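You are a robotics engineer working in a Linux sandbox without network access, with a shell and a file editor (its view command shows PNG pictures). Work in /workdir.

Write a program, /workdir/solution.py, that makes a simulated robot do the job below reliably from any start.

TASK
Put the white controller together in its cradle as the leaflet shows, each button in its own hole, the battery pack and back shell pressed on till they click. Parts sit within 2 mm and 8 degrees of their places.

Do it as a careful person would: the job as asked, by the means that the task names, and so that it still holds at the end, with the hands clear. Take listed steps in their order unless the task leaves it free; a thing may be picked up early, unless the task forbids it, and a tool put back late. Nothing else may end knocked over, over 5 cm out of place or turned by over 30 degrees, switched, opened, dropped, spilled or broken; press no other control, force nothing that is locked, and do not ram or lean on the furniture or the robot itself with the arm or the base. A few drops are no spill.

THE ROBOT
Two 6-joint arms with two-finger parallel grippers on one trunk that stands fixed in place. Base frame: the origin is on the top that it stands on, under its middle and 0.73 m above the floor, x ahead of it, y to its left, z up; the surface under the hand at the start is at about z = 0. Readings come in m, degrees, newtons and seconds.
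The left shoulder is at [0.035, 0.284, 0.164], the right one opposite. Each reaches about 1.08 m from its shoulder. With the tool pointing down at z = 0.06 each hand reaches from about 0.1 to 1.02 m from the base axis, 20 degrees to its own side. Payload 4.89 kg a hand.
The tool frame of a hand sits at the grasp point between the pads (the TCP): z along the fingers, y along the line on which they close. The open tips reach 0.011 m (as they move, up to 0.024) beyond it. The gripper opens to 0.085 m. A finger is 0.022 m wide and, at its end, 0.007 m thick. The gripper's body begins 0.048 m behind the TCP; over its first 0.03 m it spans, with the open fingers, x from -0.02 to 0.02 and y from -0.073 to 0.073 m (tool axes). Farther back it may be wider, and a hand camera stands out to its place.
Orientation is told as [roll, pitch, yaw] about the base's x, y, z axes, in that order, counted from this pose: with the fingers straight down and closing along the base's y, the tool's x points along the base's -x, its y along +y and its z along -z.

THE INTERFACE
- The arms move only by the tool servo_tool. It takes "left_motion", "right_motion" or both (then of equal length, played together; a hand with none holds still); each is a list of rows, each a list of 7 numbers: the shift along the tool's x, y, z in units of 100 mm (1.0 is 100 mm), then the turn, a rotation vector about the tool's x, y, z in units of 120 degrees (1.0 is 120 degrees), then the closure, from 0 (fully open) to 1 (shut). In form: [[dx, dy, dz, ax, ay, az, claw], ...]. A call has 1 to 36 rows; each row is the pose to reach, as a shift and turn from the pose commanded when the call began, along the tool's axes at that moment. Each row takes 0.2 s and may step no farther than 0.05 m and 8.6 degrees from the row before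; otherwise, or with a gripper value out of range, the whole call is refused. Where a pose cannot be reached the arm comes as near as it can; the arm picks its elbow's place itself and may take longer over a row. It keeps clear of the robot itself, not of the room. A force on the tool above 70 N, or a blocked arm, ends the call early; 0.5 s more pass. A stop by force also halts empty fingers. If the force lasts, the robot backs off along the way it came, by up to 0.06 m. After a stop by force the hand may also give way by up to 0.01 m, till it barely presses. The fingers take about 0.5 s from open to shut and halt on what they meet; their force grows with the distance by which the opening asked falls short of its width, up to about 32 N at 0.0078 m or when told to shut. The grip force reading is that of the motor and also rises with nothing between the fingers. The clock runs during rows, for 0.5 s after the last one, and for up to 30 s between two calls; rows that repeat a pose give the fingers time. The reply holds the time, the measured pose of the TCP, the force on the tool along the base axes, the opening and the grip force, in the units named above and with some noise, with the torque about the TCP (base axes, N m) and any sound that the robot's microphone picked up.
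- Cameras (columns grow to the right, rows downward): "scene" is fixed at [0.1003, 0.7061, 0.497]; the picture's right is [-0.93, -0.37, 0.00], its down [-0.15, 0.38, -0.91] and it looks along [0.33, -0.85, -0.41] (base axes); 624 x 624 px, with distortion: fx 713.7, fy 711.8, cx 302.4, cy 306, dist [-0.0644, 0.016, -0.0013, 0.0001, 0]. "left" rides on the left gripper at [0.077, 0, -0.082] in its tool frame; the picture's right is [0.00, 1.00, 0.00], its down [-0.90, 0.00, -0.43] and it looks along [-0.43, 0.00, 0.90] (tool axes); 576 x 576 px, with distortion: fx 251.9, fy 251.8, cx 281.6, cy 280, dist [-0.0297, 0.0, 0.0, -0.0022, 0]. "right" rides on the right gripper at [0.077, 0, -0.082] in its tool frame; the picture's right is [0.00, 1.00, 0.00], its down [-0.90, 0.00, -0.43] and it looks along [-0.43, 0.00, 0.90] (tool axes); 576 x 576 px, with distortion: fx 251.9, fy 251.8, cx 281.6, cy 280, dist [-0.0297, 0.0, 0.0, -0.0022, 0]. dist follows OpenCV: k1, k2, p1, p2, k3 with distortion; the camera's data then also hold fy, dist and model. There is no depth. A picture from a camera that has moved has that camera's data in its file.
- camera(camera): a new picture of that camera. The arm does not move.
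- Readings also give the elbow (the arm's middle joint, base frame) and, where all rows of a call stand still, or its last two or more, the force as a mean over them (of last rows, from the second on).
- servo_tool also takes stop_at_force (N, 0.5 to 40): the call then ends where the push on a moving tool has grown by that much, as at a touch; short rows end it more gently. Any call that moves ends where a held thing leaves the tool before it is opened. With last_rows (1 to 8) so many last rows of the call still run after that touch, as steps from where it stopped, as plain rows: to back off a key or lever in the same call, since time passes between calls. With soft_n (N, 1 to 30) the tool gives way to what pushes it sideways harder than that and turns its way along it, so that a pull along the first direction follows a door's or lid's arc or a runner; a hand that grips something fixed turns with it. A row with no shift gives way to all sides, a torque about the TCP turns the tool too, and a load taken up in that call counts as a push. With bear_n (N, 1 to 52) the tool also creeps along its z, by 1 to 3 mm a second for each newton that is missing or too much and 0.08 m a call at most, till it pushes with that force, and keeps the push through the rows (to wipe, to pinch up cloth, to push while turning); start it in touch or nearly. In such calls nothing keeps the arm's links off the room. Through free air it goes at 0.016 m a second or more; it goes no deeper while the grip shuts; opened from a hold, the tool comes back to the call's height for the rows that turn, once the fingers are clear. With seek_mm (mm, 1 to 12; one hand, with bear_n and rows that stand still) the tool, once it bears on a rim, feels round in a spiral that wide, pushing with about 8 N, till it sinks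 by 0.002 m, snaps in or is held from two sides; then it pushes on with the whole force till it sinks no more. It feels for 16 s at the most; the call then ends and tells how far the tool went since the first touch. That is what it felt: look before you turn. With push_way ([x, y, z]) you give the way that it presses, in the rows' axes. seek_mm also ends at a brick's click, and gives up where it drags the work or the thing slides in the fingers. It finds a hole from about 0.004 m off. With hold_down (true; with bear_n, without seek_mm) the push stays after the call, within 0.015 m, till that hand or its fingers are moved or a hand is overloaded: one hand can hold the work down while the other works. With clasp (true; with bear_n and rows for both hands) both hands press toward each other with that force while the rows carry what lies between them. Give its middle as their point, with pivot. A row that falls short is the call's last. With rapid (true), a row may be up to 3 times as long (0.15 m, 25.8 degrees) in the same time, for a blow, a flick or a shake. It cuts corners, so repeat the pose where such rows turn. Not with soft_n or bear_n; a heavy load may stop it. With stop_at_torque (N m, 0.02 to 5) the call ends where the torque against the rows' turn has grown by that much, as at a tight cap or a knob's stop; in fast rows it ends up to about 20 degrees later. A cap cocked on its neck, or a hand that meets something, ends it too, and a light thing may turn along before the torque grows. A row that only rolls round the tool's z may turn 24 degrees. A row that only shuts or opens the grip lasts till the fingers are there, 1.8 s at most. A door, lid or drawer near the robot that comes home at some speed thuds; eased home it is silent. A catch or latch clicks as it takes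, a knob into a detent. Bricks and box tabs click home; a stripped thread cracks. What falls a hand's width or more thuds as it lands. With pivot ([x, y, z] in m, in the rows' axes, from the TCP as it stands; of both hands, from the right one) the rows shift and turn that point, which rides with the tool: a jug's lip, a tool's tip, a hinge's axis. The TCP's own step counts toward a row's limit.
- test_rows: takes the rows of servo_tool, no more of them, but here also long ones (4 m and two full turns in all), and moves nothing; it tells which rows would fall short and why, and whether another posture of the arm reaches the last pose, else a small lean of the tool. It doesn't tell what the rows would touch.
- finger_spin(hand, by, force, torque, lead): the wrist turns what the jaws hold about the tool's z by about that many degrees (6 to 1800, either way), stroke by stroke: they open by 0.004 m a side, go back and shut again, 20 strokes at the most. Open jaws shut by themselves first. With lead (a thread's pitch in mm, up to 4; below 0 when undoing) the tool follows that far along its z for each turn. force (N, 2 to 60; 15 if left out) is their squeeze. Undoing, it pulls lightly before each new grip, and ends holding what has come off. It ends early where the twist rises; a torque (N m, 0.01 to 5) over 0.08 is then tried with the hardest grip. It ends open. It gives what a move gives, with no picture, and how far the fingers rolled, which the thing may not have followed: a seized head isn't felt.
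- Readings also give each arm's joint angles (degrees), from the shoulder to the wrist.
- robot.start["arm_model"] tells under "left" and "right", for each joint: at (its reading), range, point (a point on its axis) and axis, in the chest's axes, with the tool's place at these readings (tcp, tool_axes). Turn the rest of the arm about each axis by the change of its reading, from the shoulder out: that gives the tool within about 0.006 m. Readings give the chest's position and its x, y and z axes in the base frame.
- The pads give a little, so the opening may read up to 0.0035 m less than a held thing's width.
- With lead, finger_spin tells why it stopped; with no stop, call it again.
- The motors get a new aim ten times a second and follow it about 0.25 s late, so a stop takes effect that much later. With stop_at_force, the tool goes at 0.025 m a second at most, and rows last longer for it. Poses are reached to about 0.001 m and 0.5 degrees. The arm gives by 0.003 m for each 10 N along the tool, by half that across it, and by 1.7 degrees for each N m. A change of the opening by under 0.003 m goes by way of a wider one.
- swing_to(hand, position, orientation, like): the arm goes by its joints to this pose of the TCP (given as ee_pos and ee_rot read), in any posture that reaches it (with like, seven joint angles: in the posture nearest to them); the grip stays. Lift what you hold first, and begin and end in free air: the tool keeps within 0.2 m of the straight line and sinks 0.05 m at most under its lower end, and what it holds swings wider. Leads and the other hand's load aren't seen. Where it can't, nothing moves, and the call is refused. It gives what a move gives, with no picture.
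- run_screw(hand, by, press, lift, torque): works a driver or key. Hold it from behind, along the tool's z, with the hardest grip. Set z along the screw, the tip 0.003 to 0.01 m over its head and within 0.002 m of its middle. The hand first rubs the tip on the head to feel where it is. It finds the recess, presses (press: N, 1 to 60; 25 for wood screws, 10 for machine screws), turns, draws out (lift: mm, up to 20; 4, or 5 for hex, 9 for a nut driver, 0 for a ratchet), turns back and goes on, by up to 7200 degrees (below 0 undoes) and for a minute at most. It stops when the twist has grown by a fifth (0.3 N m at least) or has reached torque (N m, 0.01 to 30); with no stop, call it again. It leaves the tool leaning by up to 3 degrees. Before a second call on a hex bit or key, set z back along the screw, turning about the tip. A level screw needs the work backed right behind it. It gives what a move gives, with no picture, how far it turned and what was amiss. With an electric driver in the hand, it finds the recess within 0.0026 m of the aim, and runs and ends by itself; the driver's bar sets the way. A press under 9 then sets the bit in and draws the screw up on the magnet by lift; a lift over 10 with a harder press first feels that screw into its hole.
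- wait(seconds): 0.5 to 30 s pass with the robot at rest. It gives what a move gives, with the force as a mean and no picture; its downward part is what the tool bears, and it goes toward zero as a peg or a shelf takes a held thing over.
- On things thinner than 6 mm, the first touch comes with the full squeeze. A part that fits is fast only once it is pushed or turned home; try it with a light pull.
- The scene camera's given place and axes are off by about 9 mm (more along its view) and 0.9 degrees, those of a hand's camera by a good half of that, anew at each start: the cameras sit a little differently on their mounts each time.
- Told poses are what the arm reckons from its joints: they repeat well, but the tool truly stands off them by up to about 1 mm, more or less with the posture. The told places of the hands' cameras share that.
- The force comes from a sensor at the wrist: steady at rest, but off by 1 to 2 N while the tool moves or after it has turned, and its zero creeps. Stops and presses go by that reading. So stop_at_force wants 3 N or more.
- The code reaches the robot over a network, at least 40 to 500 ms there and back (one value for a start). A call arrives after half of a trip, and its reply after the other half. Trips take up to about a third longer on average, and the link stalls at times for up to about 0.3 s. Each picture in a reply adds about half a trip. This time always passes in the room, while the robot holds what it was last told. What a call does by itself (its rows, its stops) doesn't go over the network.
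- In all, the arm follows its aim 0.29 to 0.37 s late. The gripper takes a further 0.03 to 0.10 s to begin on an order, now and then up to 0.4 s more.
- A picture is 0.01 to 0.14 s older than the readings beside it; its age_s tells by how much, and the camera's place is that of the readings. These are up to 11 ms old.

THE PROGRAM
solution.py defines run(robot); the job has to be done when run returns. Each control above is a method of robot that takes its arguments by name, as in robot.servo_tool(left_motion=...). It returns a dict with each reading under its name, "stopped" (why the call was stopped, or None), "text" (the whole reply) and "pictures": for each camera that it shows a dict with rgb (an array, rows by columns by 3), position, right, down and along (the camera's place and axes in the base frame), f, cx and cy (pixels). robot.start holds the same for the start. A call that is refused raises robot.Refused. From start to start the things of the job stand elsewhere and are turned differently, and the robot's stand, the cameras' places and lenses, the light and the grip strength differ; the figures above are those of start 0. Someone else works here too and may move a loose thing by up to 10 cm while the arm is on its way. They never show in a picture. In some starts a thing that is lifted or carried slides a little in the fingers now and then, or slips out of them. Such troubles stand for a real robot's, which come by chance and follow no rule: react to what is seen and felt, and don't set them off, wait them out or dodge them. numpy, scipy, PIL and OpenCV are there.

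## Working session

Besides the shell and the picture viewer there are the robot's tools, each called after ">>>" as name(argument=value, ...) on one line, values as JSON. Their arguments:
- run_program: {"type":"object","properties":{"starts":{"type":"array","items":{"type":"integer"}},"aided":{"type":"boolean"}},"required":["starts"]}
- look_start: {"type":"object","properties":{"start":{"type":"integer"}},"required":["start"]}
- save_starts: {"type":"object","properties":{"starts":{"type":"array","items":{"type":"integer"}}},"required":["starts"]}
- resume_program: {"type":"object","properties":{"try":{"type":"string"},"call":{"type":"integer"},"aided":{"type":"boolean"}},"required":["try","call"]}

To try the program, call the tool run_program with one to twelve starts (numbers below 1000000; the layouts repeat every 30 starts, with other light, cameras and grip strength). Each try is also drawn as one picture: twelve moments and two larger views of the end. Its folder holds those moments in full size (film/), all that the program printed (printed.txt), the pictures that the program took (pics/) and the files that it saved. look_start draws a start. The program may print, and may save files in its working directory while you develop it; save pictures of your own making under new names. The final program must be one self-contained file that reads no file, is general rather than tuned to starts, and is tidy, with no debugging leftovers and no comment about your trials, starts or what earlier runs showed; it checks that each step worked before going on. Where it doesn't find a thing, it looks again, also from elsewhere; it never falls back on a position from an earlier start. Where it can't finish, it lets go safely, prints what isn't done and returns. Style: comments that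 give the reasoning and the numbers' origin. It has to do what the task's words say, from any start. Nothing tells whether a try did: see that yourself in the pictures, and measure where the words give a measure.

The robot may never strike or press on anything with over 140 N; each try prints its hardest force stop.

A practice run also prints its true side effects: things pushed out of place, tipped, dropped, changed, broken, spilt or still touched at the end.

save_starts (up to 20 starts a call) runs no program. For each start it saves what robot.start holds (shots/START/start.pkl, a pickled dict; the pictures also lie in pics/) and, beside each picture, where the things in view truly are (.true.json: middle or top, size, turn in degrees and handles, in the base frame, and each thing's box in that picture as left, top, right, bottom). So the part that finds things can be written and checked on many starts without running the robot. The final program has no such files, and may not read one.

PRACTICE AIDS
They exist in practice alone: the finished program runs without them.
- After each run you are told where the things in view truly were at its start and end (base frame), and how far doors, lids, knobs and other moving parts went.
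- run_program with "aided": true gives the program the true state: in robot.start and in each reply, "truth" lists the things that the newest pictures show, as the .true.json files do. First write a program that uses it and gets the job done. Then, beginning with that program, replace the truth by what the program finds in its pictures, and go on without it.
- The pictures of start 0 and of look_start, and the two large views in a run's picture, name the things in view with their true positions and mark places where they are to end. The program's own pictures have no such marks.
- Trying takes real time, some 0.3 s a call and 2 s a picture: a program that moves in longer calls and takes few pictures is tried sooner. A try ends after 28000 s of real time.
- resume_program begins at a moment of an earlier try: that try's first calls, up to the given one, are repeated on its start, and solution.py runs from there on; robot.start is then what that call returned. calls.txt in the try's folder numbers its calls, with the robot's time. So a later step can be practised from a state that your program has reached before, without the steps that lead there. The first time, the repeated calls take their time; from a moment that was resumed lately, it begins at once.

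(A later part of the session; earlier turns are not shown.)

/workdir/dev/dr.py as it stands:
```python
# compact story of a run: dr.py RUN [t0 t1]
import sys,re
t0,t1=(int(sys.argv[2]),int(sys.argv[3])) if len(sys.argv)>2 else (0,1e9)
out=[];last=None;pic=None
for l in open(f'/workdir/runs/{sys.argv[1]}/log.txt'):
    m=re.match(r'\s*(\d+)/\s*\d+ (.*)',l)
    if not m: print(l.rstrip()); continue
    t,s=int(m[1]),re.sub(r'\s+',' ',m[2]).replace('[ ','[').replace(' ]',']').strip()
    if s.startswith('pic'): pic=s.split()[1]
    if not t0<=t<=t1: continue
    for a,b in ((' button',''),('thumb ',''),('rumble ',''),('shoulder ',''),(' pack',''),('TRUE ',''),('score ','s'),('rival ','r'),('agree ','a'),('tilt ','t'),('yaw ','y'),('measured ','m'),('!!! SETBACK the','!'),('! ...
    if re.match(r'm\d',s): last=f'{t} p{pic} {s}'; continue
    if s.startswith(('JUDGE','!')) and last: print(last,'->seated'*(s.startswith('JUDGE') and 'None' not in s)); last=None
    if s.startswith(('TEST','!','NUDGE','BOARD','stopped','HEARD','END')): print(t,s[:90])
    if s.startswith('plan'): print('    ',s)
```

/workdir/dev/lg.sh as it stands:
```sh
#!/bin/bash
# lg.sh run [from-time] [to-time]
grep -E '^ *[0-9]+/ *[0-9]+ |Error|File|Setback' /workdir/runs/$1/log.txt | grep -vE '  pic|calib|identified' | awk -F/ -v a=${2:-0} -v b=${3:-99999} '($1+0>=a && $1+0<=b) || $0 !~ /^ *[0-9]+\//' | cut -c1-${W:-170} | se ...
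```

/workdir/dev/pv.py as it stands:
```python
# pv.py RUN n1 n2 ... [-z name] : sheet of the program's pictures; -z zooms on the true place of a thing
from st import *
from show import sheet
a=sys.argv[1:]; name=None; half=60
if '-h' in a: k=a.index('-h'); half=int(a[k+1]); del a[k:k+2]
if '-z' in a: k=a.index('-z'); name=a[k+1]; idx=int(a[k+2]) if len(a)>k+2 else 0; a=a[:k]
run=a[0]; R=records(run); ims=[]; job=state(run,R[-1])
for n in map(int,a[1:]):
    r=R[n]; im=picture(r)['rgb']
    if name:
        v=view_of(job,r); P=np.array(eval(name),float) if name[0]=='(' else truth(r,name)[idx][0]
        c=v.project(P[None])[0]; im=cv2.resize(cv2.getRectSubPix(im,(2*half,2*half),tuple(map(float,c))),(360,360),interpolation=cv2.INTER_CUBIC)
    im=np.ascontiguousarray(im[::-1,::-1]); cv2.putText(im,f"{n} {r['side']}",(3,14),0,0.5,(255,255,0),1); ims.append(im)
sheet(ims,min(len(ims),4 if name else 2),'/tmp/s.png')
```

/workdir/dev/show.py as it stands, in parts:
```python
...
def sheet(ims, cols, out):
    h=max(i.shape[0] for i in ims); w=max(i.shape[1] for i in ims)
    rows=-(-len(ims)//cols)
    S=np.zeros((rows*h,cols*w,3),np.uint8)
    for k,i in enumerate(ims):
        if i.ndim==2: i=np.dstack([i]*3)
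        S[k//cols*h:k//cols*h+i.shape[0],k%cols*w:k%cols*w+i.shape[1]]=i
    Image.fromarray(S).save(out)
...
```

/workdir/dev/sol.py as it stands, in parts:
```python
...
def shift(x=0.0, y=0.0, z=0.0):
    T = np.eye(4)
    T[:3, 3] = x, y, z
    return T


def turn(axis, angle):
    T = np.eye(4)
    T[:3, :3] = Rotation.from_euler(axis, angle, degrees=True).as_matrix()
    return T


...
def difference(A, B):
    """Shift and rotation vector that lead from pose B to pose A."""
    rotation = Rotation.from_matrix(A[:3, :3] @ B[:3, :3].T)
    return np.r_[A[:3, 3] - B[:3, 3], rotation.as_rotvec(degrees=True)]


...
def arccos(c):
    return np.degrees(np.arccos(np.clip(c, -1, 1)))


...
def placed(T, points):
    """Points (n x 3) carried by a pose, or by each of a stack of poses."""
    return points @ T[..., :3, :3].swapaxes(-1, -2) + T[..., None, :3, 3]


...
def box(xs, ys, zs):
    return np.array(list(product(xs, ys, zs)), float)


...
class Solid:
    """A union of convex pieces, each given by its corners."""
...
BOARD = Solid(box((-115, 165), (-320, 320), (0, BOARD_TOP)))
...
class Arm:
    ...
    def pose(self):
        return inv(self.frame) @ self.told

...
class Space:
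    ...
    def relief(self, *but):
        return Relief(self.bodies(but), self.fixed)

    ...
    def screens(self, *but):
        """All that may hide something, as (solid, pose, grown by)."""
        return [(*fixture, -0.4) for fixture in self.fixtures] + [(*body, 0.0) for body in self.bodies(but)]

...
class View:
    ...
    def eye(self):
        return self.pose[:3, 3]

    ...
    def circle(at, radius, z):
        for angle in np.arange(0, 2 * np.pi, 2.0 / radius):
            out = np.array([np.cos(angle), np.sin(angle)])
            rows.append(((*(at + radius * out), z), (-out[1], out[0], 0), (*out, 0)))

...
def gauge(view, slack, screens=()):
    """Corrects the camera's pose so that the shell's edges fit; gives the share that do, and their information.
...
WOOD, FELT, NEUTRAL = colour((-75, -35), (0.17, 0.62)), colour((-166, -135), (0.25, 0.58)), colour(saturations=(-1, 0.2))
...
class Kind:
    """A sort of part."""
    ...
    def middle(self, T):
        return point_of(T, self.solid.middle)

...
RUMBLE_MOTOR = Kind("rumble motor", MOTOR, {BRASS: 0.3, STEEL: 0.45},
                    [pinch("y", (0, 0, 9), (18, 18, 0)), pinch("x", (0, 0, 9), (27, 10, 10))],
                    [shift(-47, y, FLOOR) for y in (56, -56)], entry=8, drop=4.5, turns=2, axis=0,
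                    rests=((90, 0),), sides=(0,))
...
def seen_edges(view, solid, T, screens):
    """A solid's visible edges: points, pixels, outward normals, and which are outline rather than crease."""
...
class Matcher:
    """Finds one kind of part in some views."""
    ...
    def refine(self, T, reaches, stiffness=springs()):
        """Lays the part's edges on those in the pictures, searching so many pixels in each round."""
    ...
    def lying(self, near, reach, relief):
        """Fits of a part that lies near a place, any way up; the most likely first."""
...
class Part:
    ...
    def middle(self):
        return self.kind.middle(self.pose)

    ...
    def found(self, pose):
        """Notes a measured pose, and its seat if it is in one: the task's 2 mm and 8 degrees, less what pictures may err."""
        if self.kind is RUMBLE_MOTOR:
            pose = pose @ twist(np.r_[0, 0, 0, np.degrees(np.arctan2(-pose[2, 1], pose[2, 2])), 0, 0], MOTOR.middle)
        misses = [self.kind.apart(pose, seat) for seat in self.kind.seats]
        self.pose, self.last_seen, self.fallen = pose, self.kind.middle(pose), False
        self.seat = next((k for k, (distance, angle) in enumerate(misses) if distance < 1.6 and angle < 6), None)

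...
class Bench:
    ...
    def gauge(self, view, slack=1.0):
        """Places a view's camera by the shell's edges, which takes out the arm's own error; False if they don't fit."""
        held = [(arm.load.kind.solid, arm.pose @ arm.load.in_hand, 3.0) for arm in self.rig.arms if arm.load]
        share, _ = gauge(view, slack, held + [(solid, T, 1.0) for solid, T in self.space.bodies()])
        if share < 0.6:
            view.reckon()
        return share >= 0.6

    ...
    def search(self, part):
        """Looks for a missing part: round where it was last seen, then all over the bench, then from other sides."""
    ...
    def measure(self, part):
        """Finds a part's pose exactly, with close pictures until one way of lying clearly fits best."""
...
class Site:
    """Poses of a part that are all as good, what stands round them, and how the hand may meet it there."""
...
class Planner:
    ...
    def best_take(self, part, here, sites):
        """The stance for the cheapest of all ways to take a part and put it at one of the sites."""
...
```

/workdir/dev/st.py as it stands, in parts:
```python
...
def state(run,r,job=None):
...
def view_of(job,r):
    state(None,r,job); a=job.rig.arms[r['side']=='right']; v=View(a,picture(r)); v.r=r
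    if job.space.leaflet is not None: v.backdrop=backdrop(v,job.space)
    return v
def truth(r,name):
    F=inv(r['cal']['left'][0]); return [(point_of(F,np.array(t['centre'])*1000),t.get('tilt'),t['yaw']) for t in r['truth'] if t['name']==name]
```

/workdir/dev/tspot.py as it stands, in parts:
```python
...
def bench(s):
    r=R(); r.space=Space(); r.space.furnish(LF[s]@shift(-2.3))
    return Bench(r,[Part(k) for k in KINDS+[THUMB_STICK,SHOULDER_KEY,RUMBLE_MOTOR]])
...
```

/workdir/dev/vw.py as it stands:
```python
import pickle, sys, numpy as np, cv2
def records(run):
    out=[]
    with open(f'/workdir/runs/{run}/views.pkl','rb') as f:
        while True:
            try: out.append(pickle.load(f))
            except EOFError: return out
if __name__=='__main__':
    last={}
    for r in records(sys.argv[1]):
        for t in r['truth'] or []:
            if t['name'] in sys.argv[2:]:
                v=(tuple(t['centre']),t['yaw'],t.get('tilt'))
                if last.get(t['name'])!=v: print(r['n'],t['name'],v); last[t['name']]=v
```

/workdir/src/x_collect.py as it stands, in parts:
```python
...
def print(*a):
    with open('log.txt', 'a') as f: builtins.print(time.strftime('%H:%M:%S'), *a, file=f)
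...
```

```bash
cd /workdir && python dev/dr.py 017_start18 0 760 | cut -c1-110 | sed 's/costs//; s/err.*\] t/| t/' | grep -v "has left"; echo; python dev/dr.py 017_start7 | grep -v "has left\|plan" | grep -A1 "TEST\|!\|NUDGE" | grep -v "^--" | cut -c1-110 | sed 's/costs//; s/err.*\] t/| t/' | head -70
```

```text
110 p19 m2 s0.72 r0.39 a1.00 teal [52.3 131.2 23.1] t0 y-114 | t0 y128.0 
     plan left w 12  0.9 1.6 0.7 open 24 24 lean 0 0 seat 0
125 TEST DROP teal [14.24 24.82 -0.]
138 p23 m2 s0.80 r0.37 a1.00 teal [25.7 140.9 20.9] t90 y179 | t90 y179.0 
156 p27 m2 s0.77 r0.29 a1.00 teal [25.9 140.9 20.7] t90 y180 | t90 y179.0 
     plan left w 18  1.8 0.8 0.3 open 30 30 lean 0 0 seat None
200 p32 m2 s0.73 r0.36 a1.00 teal [16.9 248.1 20.] t90 y-179 | t90 y-180.0 
     plan left w 12  9.0 4.4 2.4 open 24 24 lean 45 45 seat None
254 p37 m2 s0.81 r0.39 a0.73 teal [-14.9 274.9 22.7] t0 y-90 | t0 y109.0 
     plan left w 12  3.3 2.7 0.9 open 24 24 lean 15 15 seat 0
292 p44 m2 s0.82 r0.48 a0.98 pink [94.6 105.5 22.7] t0 y-125 | t0 y26.0 
     plan left w 12  1.0 4.0 0.7 open 24 16 lean 0 0 seat 0
298 ! pink no longer lies as it did
314 p49 m2 s-0.05 r-0.09 a0.00 pink [103.7 92.6 29.1] t16 y85 | t144 y130.0 
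314 ! pink is not where it was seen
335 p53 m2 s0.70 r0.37 a0.92 purple [-152.3 102.5 8.6] t0 y-142 | t0 y-169.0 
     plan left w 12  1.4 1.0 0.7 open 24 24 lean 0 0 seat 0
352 TEST DROP purple [-5.32 2.19 -0.]
365 p57 m2 s0.84 r0.50 a0.90 purple [29.9 27.2 42.] t180 y-114 | t180 y-13.0 
379 p61 m2 s0.82 r0.48 a1.00 purple [29.9 27.3 42.] t180 y-114 | t180 y-13.0 
     plan left w 10  7.8 1.2 3.5 open 14 22 lean 15 15 seat None
427 p66 m2 s0.70 r0.48 a0.91 purple [17.1 247.5 23.3] t180 y-146 | t180 y17.0 
     plan left w 10  2.2 1.7 0.3 open 22 22 lean 15 15 seat None
484 p71 m2 s0.90 r0.39 a0.97 purple [-13.7 274.4 23.3] t180 y-89 | t180 y18.0 
     plan left w 10  2.7 0.9 0.3 open 22 22 lean 15 15 seat None
521 stopped left stopped in row 12 (left hand): the force on the tool changed by as much as wa
538 p76 m2 s0.59 r0.41 a0.92 purple [18.2 247.3 23.3] t180 y-139 | t180 y19.0 
     plan left w 10  2.9 1.6 0.3 open 22 22 lean 15 15 seat None
608 p81 m2 s0.93 r0.41 a0.98 purple [-13.9 272.5 22.9] t180 y-92 | t180 y-55.0 
     plan left w 10  3.0 1.2 0.3 open 22 22 lean 15 15 seat None
649 stopped left stopped in row 13 (left hand): the force on the tool changed by as much as wa
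668 p86 m2 s0.84 r0.46 a0.91 purple [17. 247.4 23.2] t180 y-67 | t180 y-55.0 
     plan left w 10  2.7 1.6 0.3 open 22 22 lean 15 15 seat None
709 stopped left stopped in row 12 (left hand): the force on the tool changed by as much as wa
723 p91 m2 s0.83 r0.41 a0.82 purple [-14.1 275.3 23.2] t180 y-162 | t180 y50.0 
     plan left w 10  2.8 1.7 0.3 open 22 22 lean 15 15 seat None

125 TEST DROP teal [0. 0. 0.]
145 p24 m3 s0.58 r0.34 a1.00 teal [-7.9 57.6 39.] t90 y-35 | t90 y145.0 
169 NUDGE teal left [12.12 7. 0. 0. 0. 0.] lean 0
191 p32 m2 s0.66 r0.45 a0.77 teal [-6.4 61.2 38.7] t81 y-27 | t81 y-76.0 
191 NUDGE teal left [14. 0. 0. 0. 0. 0.] lean 0
219 p36 m2 s0.72 r0.37 a0.83 teal [-5. 60.9 38.8] t90 y-27 | t90 y-27.0 
219 NUDGE teal left [7. -12.12 0. 0. 0. 0.] lean 0
247 p40 m2 s0.56 r0.36 a0.86 teal [-4.1 60.2 38.8] t90 y-39 | t90 y-38.0 
247 NUDGE teal left [-7. -12.12 0. 0. 0. 0.] lean 0
269 p44 m2 s0.67 r0.35 a1.00 teal [-6.5 57.9 38.8] t90 y-43 | t90 y-43.0 
269 NUDGE teal left [-7. -12.12 0. 0. 0. 0.] lean 0
292 p48 m2 s0.77 r0.39 a0.73 teal [-9.1 55.5 39.] t90 y-45 | t90 y-44.0 
414 ! teal does not stay in its seat
438 p69 m3 s0.66 r0.33 a1.00 pink [-27.4 208.3 22.9] t0 y-74 | t0 y46.0 
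453 TEST DROP pink [0. 0. 0.]
467 p73 m2 s0.73 r0.30 a1.00 pink [-18. 34.9 39.1] t90 y-52 | t90 y129.0 
637 TEST DROP purple [0. 0. 0.]
649 p98 m2 s0.62 r0.55 a1.00 purple [22. 29.8 40.7] t105 y-92 | t102 y-121.0 
821 TEST DROP orange [-25.01 11.77 -0.]
834 p123 m2 s0.82 r0.75 a0.00 orange [-1.6 46.2 35.7] t2 y-91 | t90 y6.0 
834 ! orange is not where it was seen
852 p128 m4 s0.66 r0.66 a0.00 orange [11.1 58.9 35.8] t1 y-87 | t90 y6.0 
852 ! orange is not where it was seen
948 p159 m3 s0.73 r0.65 a0.12 orange [-1.8 46.1 35.7] t1 y-92 | t90 y6.0 
948 ! orange is not where it was seen
1043 p190 m3 s0.68 r0.65 a0.00 orange [11.1 58.9 35.7] t1 y-94 | t90 y6.0 
1043 ! orange is not where it was seen
1129 p220 m2 s0.74 r0.68 a0.72 orange [-7.1 61.8 39.] t90 y5 | t90 y6.0 
1150 ! orange is not where it was seen
1150 !!! GIVEN UP the orange is not where it was seen
1167 p230 m2 s0.87 r0.28 a0.88 stick [-39. 318.2 28.3] t0 y-93 | t0 y-90.0 
1188 TEST DROP stick [-1.62 19.27 -0.]
1211 p235 m3 s0.75 r0.27 a1.00 stick [-12.2 15.4 41.4] t88 y-3 | t88 y175.0 
1372 TEST DROP stick [0. 0. 0.]
1387 p260 m2 s0.78 r0.39 a1.00 stick [-12.4 19.7 31.1] t0 y-90 | t0 y68.0 ->seated
1422 TEST DROP cross pad [2.44 19.5 -0.]
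1444 p269 m3 s0.65 r0.60 a0.97 cross pad [10.1 -26. 44.2] t16 y86 | t16 y176.0 
1537 TEST DROP key [0. 0. 0.]
1554 p289 m2 s0.93 r0.80 a0.92 key [42.8 -48.3 42.8] t39 y-90 | t39 y-90.0 
1635 TEST DROP key [-22.06 16.5 -0.]
1650 p304 m2 s0.85 r0.69 a1.00 key [27.1 -35.6 41.7] t62 y-52 | t62 y-52.0 
1785 TEST DROP motor [-3.59 23.77 -0.]
1801 p326 m2 s0.78 r0.28 a1.00 motor [-15.9 179. 22.8] t0 y47 | t70 y-133.0 
1878 TEST DROP motor [0. 0. 0.]
1891 p341 m2 s0.91 r0.27 a0.88 motor [-46.9 -55.9 41.6] t0 y-90 | t0 y-90.0 ->seated
1928 TEST DROP circuit board [27.07 0.06 -0.]
1944 p349 m3 s0.21 r0.12 a0.00 circuit board [5.7 -0. 50.3] t2 y-90 | t45 y-90.0 
1944 ! circuit board is not where it was seen
1960 p352 m2 s0.69 r0.63 a1.00 circuit board [65.1 -0.7 36.6] t45 y-90 | t45 y-90.0 
1981 !re is no room to take the circuit board
2001 p361 m2 s0.80 r0.43 a0.84 circuit board [65.1 -0.7 36.4] t45 y-90 | t45 y-90.0 
2001 !re is no room to take the circuit board
2020 p365 m2 s0.79 r0.40 a0.82 circuit board [65.1 -0.7 36.4] t45 y-90 | t45 y-90.0 
2020 !re is no room to take the circuit board
2039 p369 m2 s0.71 r0.44 a0.73 circuit board [64.9 -0.7 36.8] t45 y-90 | t45 y-90.0 
2039 !re is no room to take the circuit board
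2039 !!! GIVEN UP there is no room to take the circuit board
2060 p373 m2 s0.90 r0.83 a1.00 battery [172.2 -112.4 15.] t39 y-83 | t39 y-83.0 
2079 TEST DROP battery [21.09 -12.94 -0.]
2091 p376 m2 s0.98 r0.82 a1.00 battery [9.9 -15.7 47.8] t38 y98 | t38 y-83.0 
2316 !!! GIVEN UP it takes too long
2329 END PEAK MB 674 cpu 313
```

```bash
cd /workdir && python dev/dr.py 017_start6 | grep -v "has left\|plan" | grep -A1 "TEST\|!\|NUDGE" | grep -v "^--\|TEST" | cut -c1-110 | sed 's/costs//; s/err.*\] t/| t/' | head -40; python dev/dr.py 017_start6 | grep -B3 -m1 "met something" | cut -c1-150; cd dev; python - <<'E'
from st import *
run='017_start9'; R=records(run); job=state(run,R[35]); b=job.bench; pl=job.planner
for k,T in ((0,turn('y',180)),(4,turn('y',180)),(4,turn('y',129)),(6,turn('y',180)),(7,turn('y',180)),(7,turn('y',90)),(7,turn('y',-90)),(7,turn('x',90)),(9,turn('y',90)),(12,turn('y',180)),(12,turn('y',90)),(12,turn('x',90))):
    p=b.parts[k]; old=p.pose; b.parts[0].pose=None; T=shift(-20,-170,14-placed(T,p.kind.solid.corners)[:,2].min())@T; p.found(T); rel=job.space.relief(p)
    here=Site(p.pose@p.kind.alike,rel); out=[]
    for sites in pl.sites(p,p.pose,rel,False):
        s=pl.best_take(p,here,sites); out.append('t%.0f:%.1f/w%.0f'%(arccos(sites[0].poses[0][2,2]),s.cost,s.width))
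    print(p.kind.name,arccos(T[2,2]).round(),out); p.pose=old
E
```

```text
142 p23 m2 s0.69 r0.53 a1.00 teal [12.7 54.8 41.3] t97 y20 | t98 y-162.0 
327 p48 m2 s0.72 r0.46 a1.00 pink [19. 23.9 38.8] t81 y140 | t81 y50.0 
538 p76 m2 s0.59 r0.35 a1.00 purple [-7.3 46.5 54.8] t0 y-91 | t1 y180.0 
630 p92 m2 s0.67 r0.38 a0.41 orange [31.7 64.3 41.4] t0 y-86 | t0 y126.0 
739 p109 m2 s0.68 r0.29 a1.00 stick [5.5 -0.1 43.9] t77 y-16 | t77 y-16.0 
956 p138 m2 s0.88 r0.56 a1.00 stick [-11.8 20. 31.1] t0 y-90 | t0 y161.0 ->seated
1031 p148 m4 s0.47 r0.44 a0.99 cross pad [18.7 -27.7 47.6] t53 y-72 | t53 y-69.0 
1176 p169 m2 s0.91 r0.85 a1.00 key [31.1 -56.9 39.5] t0 y-92 | t0 y-91.0 
1282 p184 m2 s0.97 r0.89 a0.51 key [44.3 48.1 39.] t0 y-90 | t0 y-88.0 ->seated
1333 p192 m2 s0.81 r0.33 a0.98 motor [-47.1 55.9 41.5] t0 y-89 | t0 y92.0 ->seated
1389 p202 m2 s0.76 r0.37 a0.97 motor [-47.2 -55.7 41.5] t0 y-88 | t0 y-86.0 ->seated
1436 p209 m2 s0.81 r0.64 a1.00 circuit board [22.7 -0.2 57.8] t0 y-91 | t0 y-89.0 
1545 ! battery is not where it was seen
1572 p232 m2 s0.88 r0.67 a1.00 battery [-151.3 -213.4 5.2] t0 y-7 | t0 y176.0 
1597 ! fingers met something 3 mm before the battery
1614 p241 m2 s1.02 r0.80 a1.00 battery [-151.2 -213.6 5.1] t0 y-6 | t0 y176.0 
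1629 ! fingers met something 6 mm before the battery
1651 p246 m2 s0.95 r0.74 a1.00 battery [-151.1 -213.4 5.] t0 y-6 | t0 y176.0 
1662 ! fingers met something 4 mm before the battery
1682 p251 m2 s0.97 r0.77 a1.00 battery [-151.4 -213.5 5.] t0 y-6 | t0 y176.0 
1696 ! fingers met something 9 mm before the battery
1696 !!! GIVEN UP the fingers met something 9 mm before the battery
1716 p256 m2 s0.87 r0.46 a1.00 back shell [105.7 -245.4 25.8] t0 y98 | t0 y100.0 
1750 p259 m2 s0.74 r0.39 a1.00 back shell [-12.9 0.4 58.9] t1 y-90 | t0 y-89.0 ->seated
1586 p236 m2 s0.95 r0.73 a1.00 battery [-151.2 -213. 5.5] t0 y-6 err [1.2 -0.8 0.1] t0 y176.0 
     plan right w 30 costs 4.4 2.3 2.6 open 42 42 lean 15 15 seat 0
1597 stopped right stopped in row 13 (right hand): the force on the tool changed by as much as 
1597 ! fingers met something 3 mm before the battery
teal button 180.0 ['t0:inf/w0', 't90:inf/w0', 't81:inf/w0', 't180:0.4/w10']
thumb stick 180.0 ['t0:inf/w0', 't77:inf/w0', 't180:0.4/w17']
thumb stick 129.0 ['t0:inf/w0', 't77:4.0/w17', 't129:1.4/w17']
cross pad 180.0 ['t0:inf/w0', 't66:inf/w0', 't64:inf/w0', 't180:0.3/w23']
shoulder key 180.0 ['t0:inf/w0', 't90:7.3/w35', 't90:inf/w0', 't180:0.3/w9']
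shoulder key 90.0 ['t0:inf/w0', 't90:0.3/w13', 't90:inf/w0', 't90:0.3/w13']
shoulder key 90.0 ['t0:inf/w0', 't90:inf/w0', 't90:0.3/w13', 't90:0.3/w13']
shoulder key 90.0 ['t0:inf/w0', 't90:inf/w0', 't90:5.0/w13', 't90:0.5/w9']
rumble motor 90.0 ['t0:5.5/w18', 't90:1.0/w18', 't90:1.0/w18']
battery pack 180.0 ['t0:inf/w0', 't90:5.4/w46', 't180:0.4/w30']
battery pack 90.0 ['t0:5.0/w46', 't90:1.2/w46', 't90:1.2/w46']
battery pack 90.0 ['t0:inf/w0', 't90:inf/w0', 't90:0.6/w30']
```

```bash
cd /workdir && W=150 dev/lg.sh 017_start6 1495 1700 | grep -v "gauged\|JUDGE\|check s\|===" | cut -c1-140 | head -40; cd dev; python pv.py 017_start6 237 242 247 252
```

```text
1504/1813 measured 2 score 0.94 rival 0.77 agree 1.00 battery pack [-129.3 -232.9 15.5] tilt 29 yaw 178 TRUE err [ 0.7 -1. 0.1] tilt 29 yaw 
1504/1815 plan left w 30 costs 3.5 1.9 1.9 open 42 42 lean 14 15 seat 0
1519/1825 lower [ 0.71 0.41 0.43 -0.14 0.09 0.17] [-0.3 -0.4 -0.1]
1520/1826 shut 30.00 30.00 [-0.4 -0.3 0.1]
1525/1831 stopped left stopped in row 7 (left hand): the held thing left the tool; the commanded pose is now the [ 0.6 -0.9 0.6]
1525/1831 HEARD stopped in row 7 (left hand): the held thing left the tool; the commanded pose is now the measured one
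1525/1831 !!! SETBACK the battery pack has left the fingers
1537/1843 measured 2 score -0.07 rival -0.07 agree 0.81 battery pack [-105.6 -158.8 43.5] tilt 26 yaw 93 TRUE err [46.8 53.5 38.1] tilt 0 ya
1545/1851 measured 3 score -0.06 rival -0.06 agree 0.00 battery pack [ -97.6 -150.4 33.1] tilt 111 yaw -80 TRUE err [54.9 61.9 27.7] tilt 0 
1545/1851 !!! SETBACK the battery pack is not where it was seen
1572/1876 measured 2 score 0.88 rival 0.67 agree 1.00 battery pack [-151.3 -213.4 5.2] tilt 0 yaw -7 TRUE err [ 1.2 -1.2 -0.2] tilt 0 yaw 17
1586/1891 measured 2 score 0.95 rival 0.73 agree 1.00 battery pack [-151.2 -213. 5.5] tilt 0 yaw -6 TRUE err [ 1.2 -0.8 0.1] tilt 0 yaw 176.
1586/1892 plan right w 30 costs 4.4 2.3 2.6 open 42 42 lean 15 15 seat 0
1597/1900 stopped right force r13[-0.6 -0.1 0.4]
1597/1900 lower [-0.46 0.34 2.84 -0.09 0.12 0.22] [-0.6 -0.1 0.4]
1597/1900 !!! SETBACK the fingers met something 3 mm before the battery pack
1614/1918 measured 2 score 1.02 rival 0.80 agree 1.00 battery pack [-151.2 -213.6 5.1] tilt 0 yaw -6 TRUE err [ 1.3 -1.4 -0.2] tilt 0 yaw 17
1614/1919 plan right w 30 costs 6.3 2.2 2.6 open 42 42 lean 15 15 seat 0
1629/1930 stopped right force r12[ 0.7 -0.1 0.4]
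1629/1930 lower [-0.6 0.57 6.11 0.01 0.11 0.27] [ 0.7 -0.1 0.4]
1629/1930 !!! SETBACK the fingers met something 6 mm before the battery pack
1651/1950 measured 2 score 0.95 rival 0.74 agree 1.00 battery pack [-151.1 -213.4 5. ] tilt 0 yaw -6 TRUE err [ 1.3 -1.2 -0.4] tilt 0 yaw 17
1651/1950 plan right w 30 costs 6.3 2.6 1.9 open 42 42 lean 15 15 seat 0
1662/1959 stopped right force r12[ 0.1 0.4 -0.2]
1662/1959 lower [-0.79 -0.13 4.1 0.01 0.11 0.11] [ 0.1 0.4 -0.2]
1662/1959 !!! SETBACK the fingers met something 4 mm before the battery pack
1682/1983 measured 2 score 0.97 rival 0.77 agree 1.00 battery pack [-151.4 -213.5 5. ] tilt 0 yaw -6 TRUE err [ 1.1 -1.3 -0.4] tilt 0 yaw 17
1682/1983 plan left w 30 costs 3.5 2.1 1.9 open 42 42 lean 15 15 seat 0
1696/1993 stopped left force r11 [-0.2 -0.1 -0.2]
1696/1993 lower [ 0.12 -0.24 8.52 -0.07 0.22 -0.29] [-0.2 -0.1 -0.2]
1696/1993 !!! SETBACK the fingers met something 9 mm before the battery pack
1696/1993 !!! GIVEN UP the fingers met something 9 mm before the battery pack
```

View /tmp/s.png

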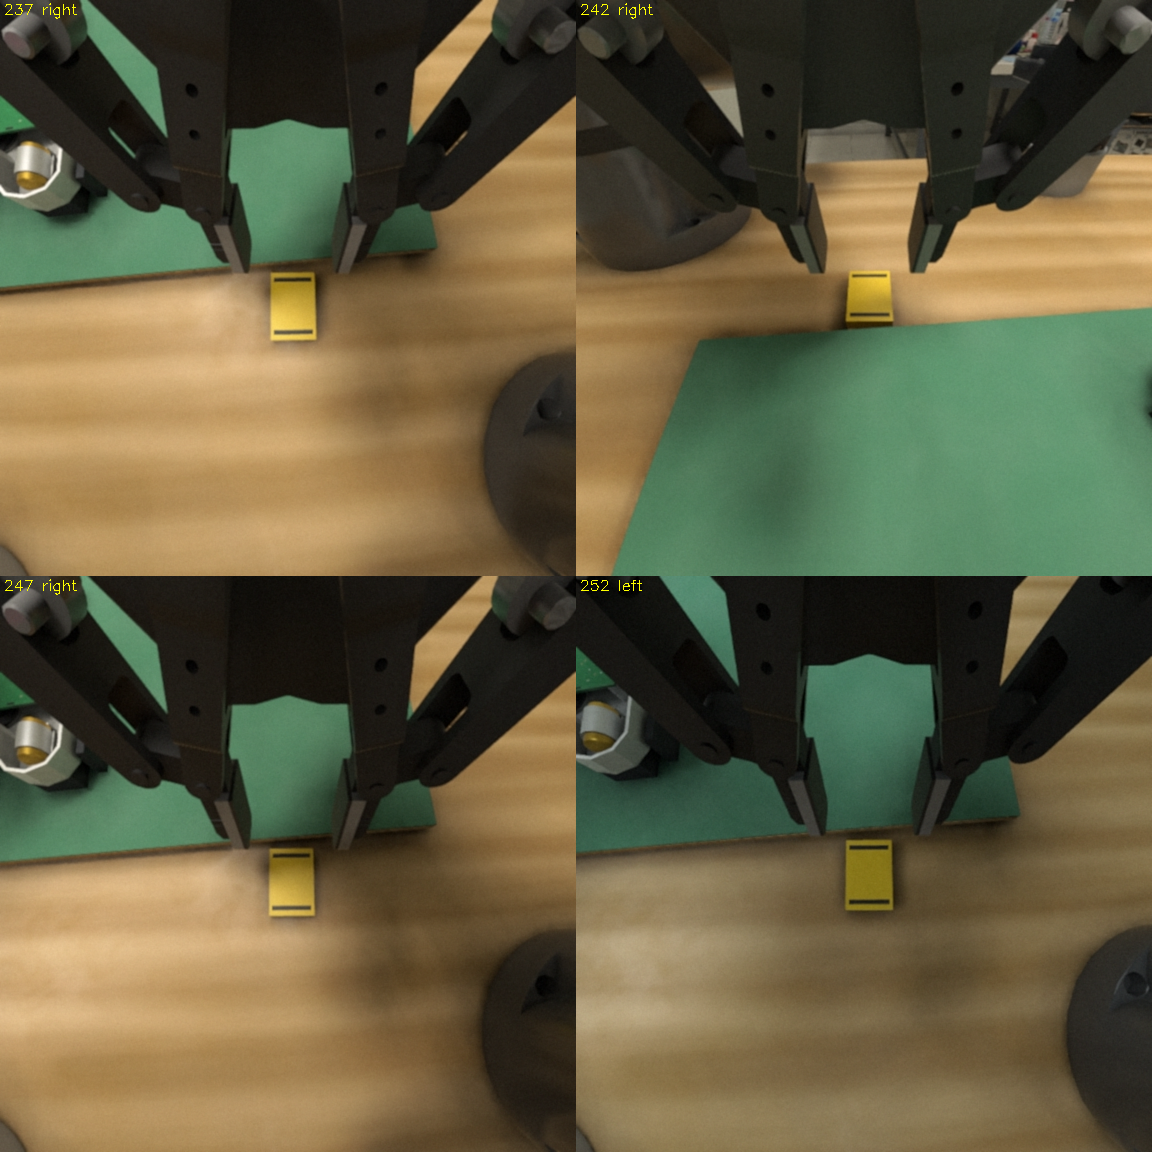

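```bash
cd /workdir && ls runs/017_start6; grep -n " 159[4-8]\.\| 169[3-7]\." runs/017_start6/calls.txt | cut -c1-260 | head; grep -h -A1 "stopped.*force" runs/01[4-7]*/log.txt | grep -v "^--" | paste - - | sed 's/stopped in row/r/; s/(.*hand): the force on the tool changed by as much as[a-z ]*//; s/  */ /g' | awk '{print}' | cut -c1-150 | sed 's/\t.*lower/ /' | awk 'NR%3==0' | head -40
```

```text
calls.txt
film
film.png
log.txt
pics
printed.txt
solution.py
start.pkl
views.pkl
771:771 1596.6 s servo_tool
816:816 1696.1 s servo_tool
 836/1340 stopped right r 6 ; the [-0.4 -0.4 1.1]  [ 0.09 -0.34 0.52 -0.5 0.2 0. ] [-0.4 -0.4 1.1]
 974/1538 !!! SETBACK the right arm ended 21 mm short: r 3 (right hand): the force on the tool passed its limit at 70 N (the readings are from after t
1394/1999 stopped right r 2 ; the [0. 0. 0.3]  [ 0.15 2.66 3.45 0.6 -0.3 0.3 ] [0. 0. 0.3]
 128/ 282 stopped right r 7 ; the [-0.1 -0.2 0.3]  [ 0.1 -0. 6.46 0. 0. 0. ] [-0.1 -0.2 0.3]
 196/ 392 stopped right r 6 ; the [-0.1 -0.4 0.6]  [-0.16 0.5 0.09 0. 0.2 -0.1 ] [-0.1 -0.4 0.6]
 303/ 606 !!! SETBACK the right arm ended 23 mm short: r 3 (right hand): the force on the tool passed its limit at 70 N (the readings are from after t
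1532/2167 !!! SETBACK the right arm ended 85 mm short: r 7 (right hand): the force on the tool passed its limit at 74 N (the readings are from after t
1769/2410 stopped right r 7 (right hand): the force on the tool passed its limit at 80 N (the reading [-1.7 1.7 0.4]	1769/2410 HEARD stops so far: 3, 
1964/2615 !!! SETBACK the right arm ended 92 mm short: r 7 (right hand): the force on the tool passed its limit at 73 N (the readings are from after t
2211/2868 stopped right r 7 (right hand): the force on the tool passed its limit at 75 N (the reading [0. 0.3 0.2]	2211/2868 HEARD stops so far: 6, th
2264/2923 !!! SETBACK the right arm ended 89 mm short: r 7 (right hand): the force on the tool passed its limit at 76 N (the readings are from after t
2514/3214 stopped right r 6 (right hand): the force on the tool passed its limit at 70 N (the reading [-1.1 0.9 0.5]	2514/3214 HEARD stops so far: 9, 
 188/ 376 stopped left r 18 ; the [ 0.2 -0.3 -0.2]  [-0.3 -0.1 3.87 0. 0. 0. ] [ 0.2 -0.3 -0.2]
 400/1206 stopped left r 18 ; the [0.7 0. 0.9]  [ 0.2 -0.2 4.49 0. 0. 0. ] [0.7 0. 0.9]
 603/1855 stopped left r 9 ; the c [-0.1 0.6 -0.7]  [ 0.5 -0.7 5.16 0. 0. 0. ] [-0.1 0.6 -0.7]
 772/2021 stopped right r 8 ; the [-0.7 0. 0.4]  [ 0.2 -0.3 11.69 -0.1 0. 0. ] [-0.7 0. 0.4]
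 192/ 387 stopped right r 15 ; the [-0.5 0.6 0.6]  [-0.34 0.24 1.73 0. 0.1 -0.22] [-0.5 0.6 0.6]
 172/ 368 stopped left r 11 ; the [-0.1 0. 0. ]  [-0.2 -0. 0.38 0. 0. 0. ] [-0.1 0. 0. ]
 912/1166 stopped right r 7 ; the [-0.3 0.5 0.6]  [ 0. -0.3 7.11 0. 0. 0. ] [-0.3 0.5 0.6]
1508/1849 stopped left r 7 ; the c [ 0.2 -0.4 1.5]  [-0.24 -0.17 6.02 0.01 0.22 0.12] [ 0.2 -0.4 1.5]
1904/2241 stopped left r 7 ; the c [ 0.1 -0.1 0.9]  [ 0.32 0.11 6.95 0.14 0.25 -0.03] [ 0.1 -0.1 0.9]
 521/ 758 stopped left r 12 ; the [-0.1 -0.2 0.5]  [-0.12 -0.1 0.73 0.08 -0. 0.02] [-0.1 -0.2 0.5]
 762/1030 stopped left r 12 ; the [-0.1 0. 0.7]  [ 0. -0.45 0.57 -0.19 0. 0.02] [-0.1 0. 0.7]
2009/2391 stopped left r 13 ; the [0.1 0.1 0.9]  [ 0.18 -0.76 0.77 -0.09 0.21 0.33] [0.1 0.1 0.9]
1629/1930 stopped right r 12 ; the [ 0.7 -0.1 0.4]  [-0.6 0.57 6.11 0.01 0.11 0.27] [ 0.7 -0.1 0.4]
 347/ 563 stopped left r 12 ; the [-0.2 0.1 0.6]  [ 0.09 0.26 0.39 -0.26 0.16 -0.04] [-0.2 0.1 0.6]
 535/ 802 stopped left r 12 ; the [-0.4 -0.2 0.8]  [-0.1 -0. 1.08 0.16 -0.14 -0.16] [-0.4 -0.2 0.8]
1708/2097 stopped right r 12 ; the [-0.6 -0.2 2. ]  [ 0.31 0.06 0.23 0.15 -0.15 0.32] [-0.6 -0.2 2. ]
 614/ 952 stopped right r 12 ; the [0.4 0.2 0.5]  [ 0.07 -0.31 0.99 -0.13 -0.02 0. ] [0.4 0.2 0.5]
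1370/1793 stopped right r 12 ; the [ 0.3 -0.2 0.6]  [-0.26 -0.31 0.3 0.02 0.08 -0.09] [ 0.3 -0.2 0.6]
1441/1870 stopped right r 6 ; the [0.6 0.5 1.3]  [ 0.6 0.2 10.9 0. 0. 0. ] [0.6 0.5 1.3]
1459/1894 stopped right r 6 ; the [3.3 2.9 1. ]  [-0.5 0.1 9.63 0.07 -0.12 0.09] [3.3 2.9 1. ]
1994/2473 stopped right r 4 ; the [-0.1 0. 1. ]  [0. 0. 7.7 0. 0. 0. ] [-0.1 0. 1. ]
```

```bash
cd /workdir && grep -l "passed its limit" runs/01*/log.txt; grep -h "SLID" runs/017_start6/log.txt; cd dev && cat > mkcases.py <<'E'
# collects every measure() of the given runs as a small case file
import re,sys,pickle,os
from st import *
os.makedirs('/workdir/cases',exist_ok=True)
for run,tmax in [a.split(':') for a in sys.argv[1:]]:
    R=records(run); job=state(run,R[0]); pics=[]; seqs={}; odd=set()
    for l in open(f'/workdir/runs/{run}/log.txt'):
        if not re.match(r'\s*\d+/',l) or int(l.split('/')[0])>int(tmax): continue
        if ' pic ' in l: pics.append(int(l.split()[-2]))
        m=re.search(r'the (.*) has left',l)
        if m: odd.add(m[1])
        if ' plan ' in l: odd.clear()
        m=re.search(r'measured (\d) score \S+ rival \S+ agree \S+ ([a-z ]+) \[([^\]]*)\]',l)
        if m: ns=pics[-int(m[1]):]; seqs[ns[0]]=(ns,m[2],np.array(m[3].split(),float),m[2] in odd)
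    for n0,(ns,name,at,fallen) in seqs.items():
        ks=[k for k,p in enumerate(job.bench.parts) if p.kind.name==name and R[n0]['parts'][k][0] is not None]
        k=min(ks,key=lambda k:norm(job.bench.parts[k].kind.middle(R[n0]['parts'][k][0])-at))
        tilt=arccos(R[n0]['parts'][k][0][2,2])
        if fallen or (tilt>10 and n0%3==0) or n0%11==0:
            pickle.dump(dict(run=run,k=k,fallen=fallen,R=[R[n] for n in ns]),open(f'/workdir/cases/{run}_{n0:03d}.pkl','wb'))
E
python mkcases.py 017_start6:2000 017_start7:2100 017_start9:2400 017_start14:2200 017_start17:1100 017_start18:2400 016_start2:2000 016_start3:2000 016_start13:2000; ls ../cases | wc -l
cat > t31.py <<'E'
from st import *
from show import sheet
run='017_start6'; R=records(run); job=state(run,R[237]); ims=[]
K=Kind('board',Solid(box((-115,165),(-320,320),(13.9,14))),{FELT:1},[],[],0,0)
for ns in ([235,236],[238,239],[10,11,12,13,14,15,16,17]):
    vs=[view_of(job,R[n]) for n in ns]; t=time.time(); m=Matcher(K,vs,[s for s in job.space.screens() if s[0] is not BOARD])
    f=m.refine(np.eye(4),(24,16,10,6,4,3),np.diag([0.01,0.01,1e6,1e7,1e7,0.1])); print(ns,f.score,difference(f.pose,np.eye(4)),time.time()-t)
    v=vs[0]; im=v.rgb.astype(np.uint8).copy()
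    for T,c in ((np.eye(4),(255,0,0)),(f.pose,(0,0,255))):
        for px in seen_edges(v,K.solid,T,m.screens)[1]: cv2.circle(im,px.round().astype(int).tolist(),1,c,-1)
    ims.append(im[::-1,::-1])
sheet(ims,3,'/tmp/s.png')
E
python t31.py
```

```text
runs/014_start0/log.txt
runs/014_start1/log.txt
runs/014_start19/log.txt
runs/014_start7/log.txt
 541/ 779 BOARD SLID [0.19 1.75 0.   0.   0.   1.92]
180
[235, 236] 0.7934175415303825 [ 0.95 -2.33 -0.    0.   -0.   -1.8 ] 0.04942798614501953
[238, 239] 0.909228098598672 [ 0.33  0.84 -0.   -0.   -0.   -1.93] 0.0423130989074707
[10, 11, 12, 13, 14, 15, 16, 17] 0.5078470682508371 [ 0.45 -0.4  -0.    0.    0.    0.28] 0.15779495239257812
```

View /tmp/s.png

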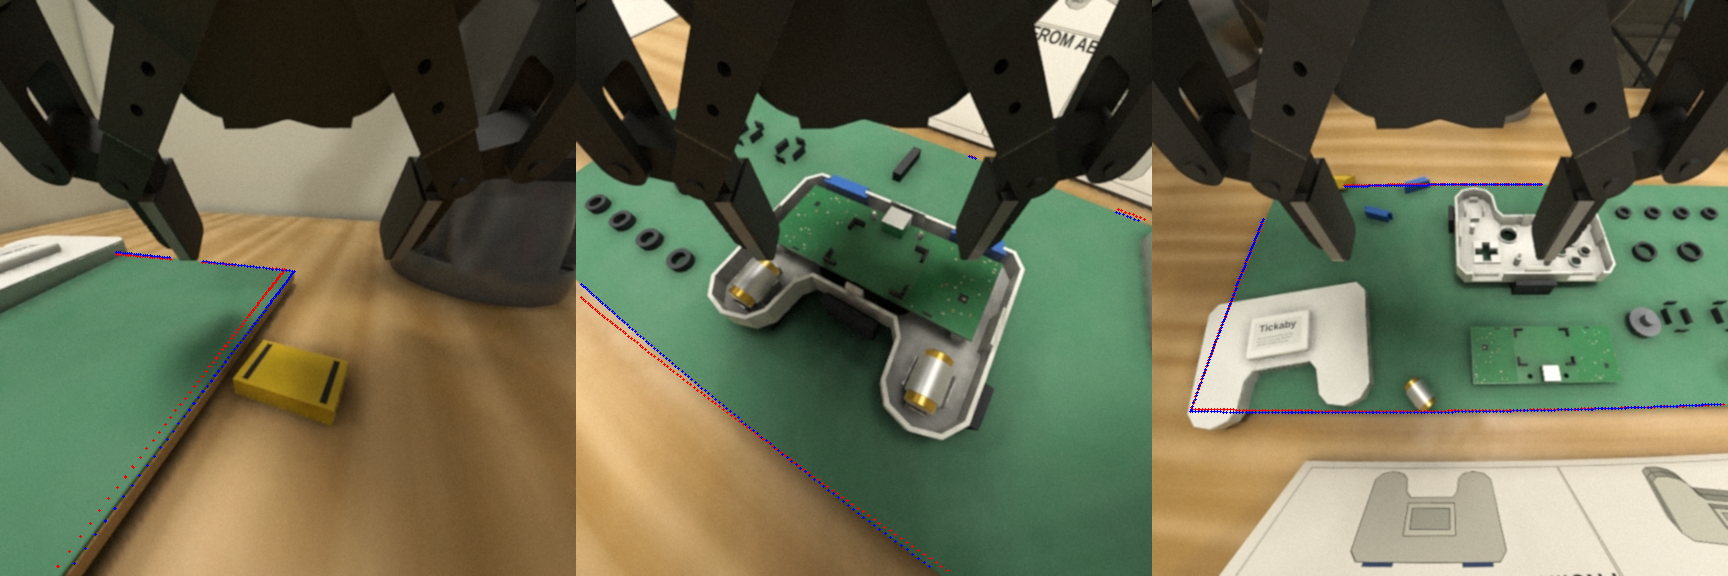

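```bash
cd /workdir/dev && cat > bench.py <<'E'
# bench.py [pattern] : refits the stored cases from their first two views, then from all
import glob
from st import *
from multiprocessing import Pool
def load(f):
    c=pickle.load(open(f,'rb')); job=state(c['run'],c['R'][0]); p=job.bench.parts[c['k']]; views=[]
    for r in c['R']:
        views.append(view_of(job,r))
        if norm(p.middle[:2])<110: job.bench.gauge(views[-1])
    return c,job,p,views
def one(f):
    c,job,p,views=load(f); kind=p.kind; ts=truth(c['R'][-1],kind.name)
    if not ts: return None
    t=min(ts,key=lambda t:norm(t[0]-p.middle))
    if norm(t[0]-p.middle)>15+kind.solid.radius/2: return None
    out=[]; t0=time.time()
    for vs in [views[:2]]+[views]*(len(views)>2):
        m=Matcher(kind,vs,job.space.screens(p)); reach=8+kind.solid.radius/(3 if c['fallen'] else 8)
        try: fits=m.lying(p.middle,reach,job.space.relief(p),p.pose)
        except TypeError: fits=m.lying(p.middle,reach,job.space.relief(p))
        b=fits[0]; e=norm(kind.middle(b.pose)-t[0]); dt=0 if kind is RUMBLE_MOTOR else abs(arccos(b.pose[2,2])-(t[1] or 0))
        out.append((e<2.5 and dt<6,b.score,e,dt))
    return f[15:-4],kind.name,t[1],out,(time.time()-t0)/len(out)
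if __name__=='__main__':
    fs=sorted(glob.glob('/workdir/cases/*%s*'%(sys.argv[1] if sys.argv[1:] else '')))
    with Pool(2) as P: rs=[r for r in P.map(one,fs,4) if r]
    for n,name,tilt,out,t in rs:
        if not all(o[0] for o in out) or out[-1][1]<0.5: print(n,name,tilt,' | '.join('%s s%.2f e%.1f dt%.0f'%('ok ' if o[0] else 'BAD',*o[1:]) for o in out))
    print(len(rs),'bad first',sum(not r[3][0][0] for r in rs),'bad last',sum(not r[3][-1][0] for r in rs),'mean score %.3f'%np.mean([r[3][-1][1] for r in rs]),'time %.1f'%np.mean([r[4] for r in rs]))
E
timeout 570 python bench.py
```

```text
017_start14_084 purple button 81 BAD s0.77 e12.9 dt79
017_start14_092 orange button 90 BAD s0.49 e1.6 dt11 | ok  s0.58 e1.2 dt0
017_start14_213 purple button 90 BAD s0.62 e13.6 dt90
017_start14_220 purple button 90 BAD s0.81 e13.8 dt87
017_start14_344 shoulder key 24 BAD s0.30 e1.5 dt66 | ok  s0.88 e1.3 dt0
017_start14_377 rumble motor 27 BAD s0.34 e2.9 dt0 | ok  s0.81 e1.1 dt0
017_start17_134 cross pad 14 BAD s0.28 e12.7 dt166 | ok  s0.69 e0.5 dt0
017_start17_140 cross pad 14 BAD s0.25 e3.8 dt166 | ok  s0.63 e0.5 dt0
017_start17_154 shoulder key 87 BAD s0.53 e1.1 dt50 | BAD s0.48 e1.6 dt57
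017_start17_160 shoulder key 87 BAD s0.43 e4.5 dt49 | BAD s0.38 e1.1 dt53
017_start17_170 shoulder key 87 BAD s0.93 e18.3 dt66
017_start18_133 orange button 81 BAD s0.74 e18.0 dt78
017_start18_188 orange button 81 BAD s0.70 e17.8 dt79
017_start18_243 orange button 81 BAD s0.73 e18.0 dt78
017_start6_117 thumb stick 77 ok  s0.43 e1.1 dt0 | ok  s0.46 e0.9 dt0
017_start6_145 cross pad 53 ok  s0.56 e0.7 dt0 | ok  s0.47 e0.7 dt0
017_start7_122 orange button 90 BAD s0.82 e16.6 dt88
017_start7_125 orange button 90 ok  s0.68 e0.8 dt0 | BAD s0.66 e18.5 dt89
017_start7_157 orange button 90 ok  s0.70 e0.8 dt0 | BAD s0.73 e16.7 dt89
017_start7_188 orange button 90 ok  s0.69 e0.8 dt0 | BAD s0.68 e18.5 dt89
017_start7_225 orange button 90 BAD s0.82 e16.7 dt89
017_start7_233 thumb stick 88 BAD s0.33 e2.1 dt76 | ok  s0.75 e0.8 dt0
017_start7_347 circuit board 45 BAD s0.34 e18.0 dt45 | BAD s0.21 e61.4 dt43
017_start7_360 circuit board 45 BAD s0.14 e17.8 dt45
017_start7_364 circuit board 45 BAD s0.14 e26.4 dt23
017_start7_368 circuit board 45 BAD s-0.24 e50.2 dt45
017_start9_089 purple button 55 BAD s0.84 e20.6 dt53
017_start9_144 purple button 55 BAD s0.84 e20.6 dt54
017_start9_199 purple button 55 BAD s0.87 e20.7 dt54
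017_start9_321 cross pad 26 BAD s0.24 e3.6 dt154 | ok  s0.71 e1.3 dt1
017_start9_326 cross pad 26 BAD s0.32 e1.9 dt124 | ok  s0.72 e1.3 dt1
175 bad first 26 bad last 21 mean score 0.761 time 0.9
```

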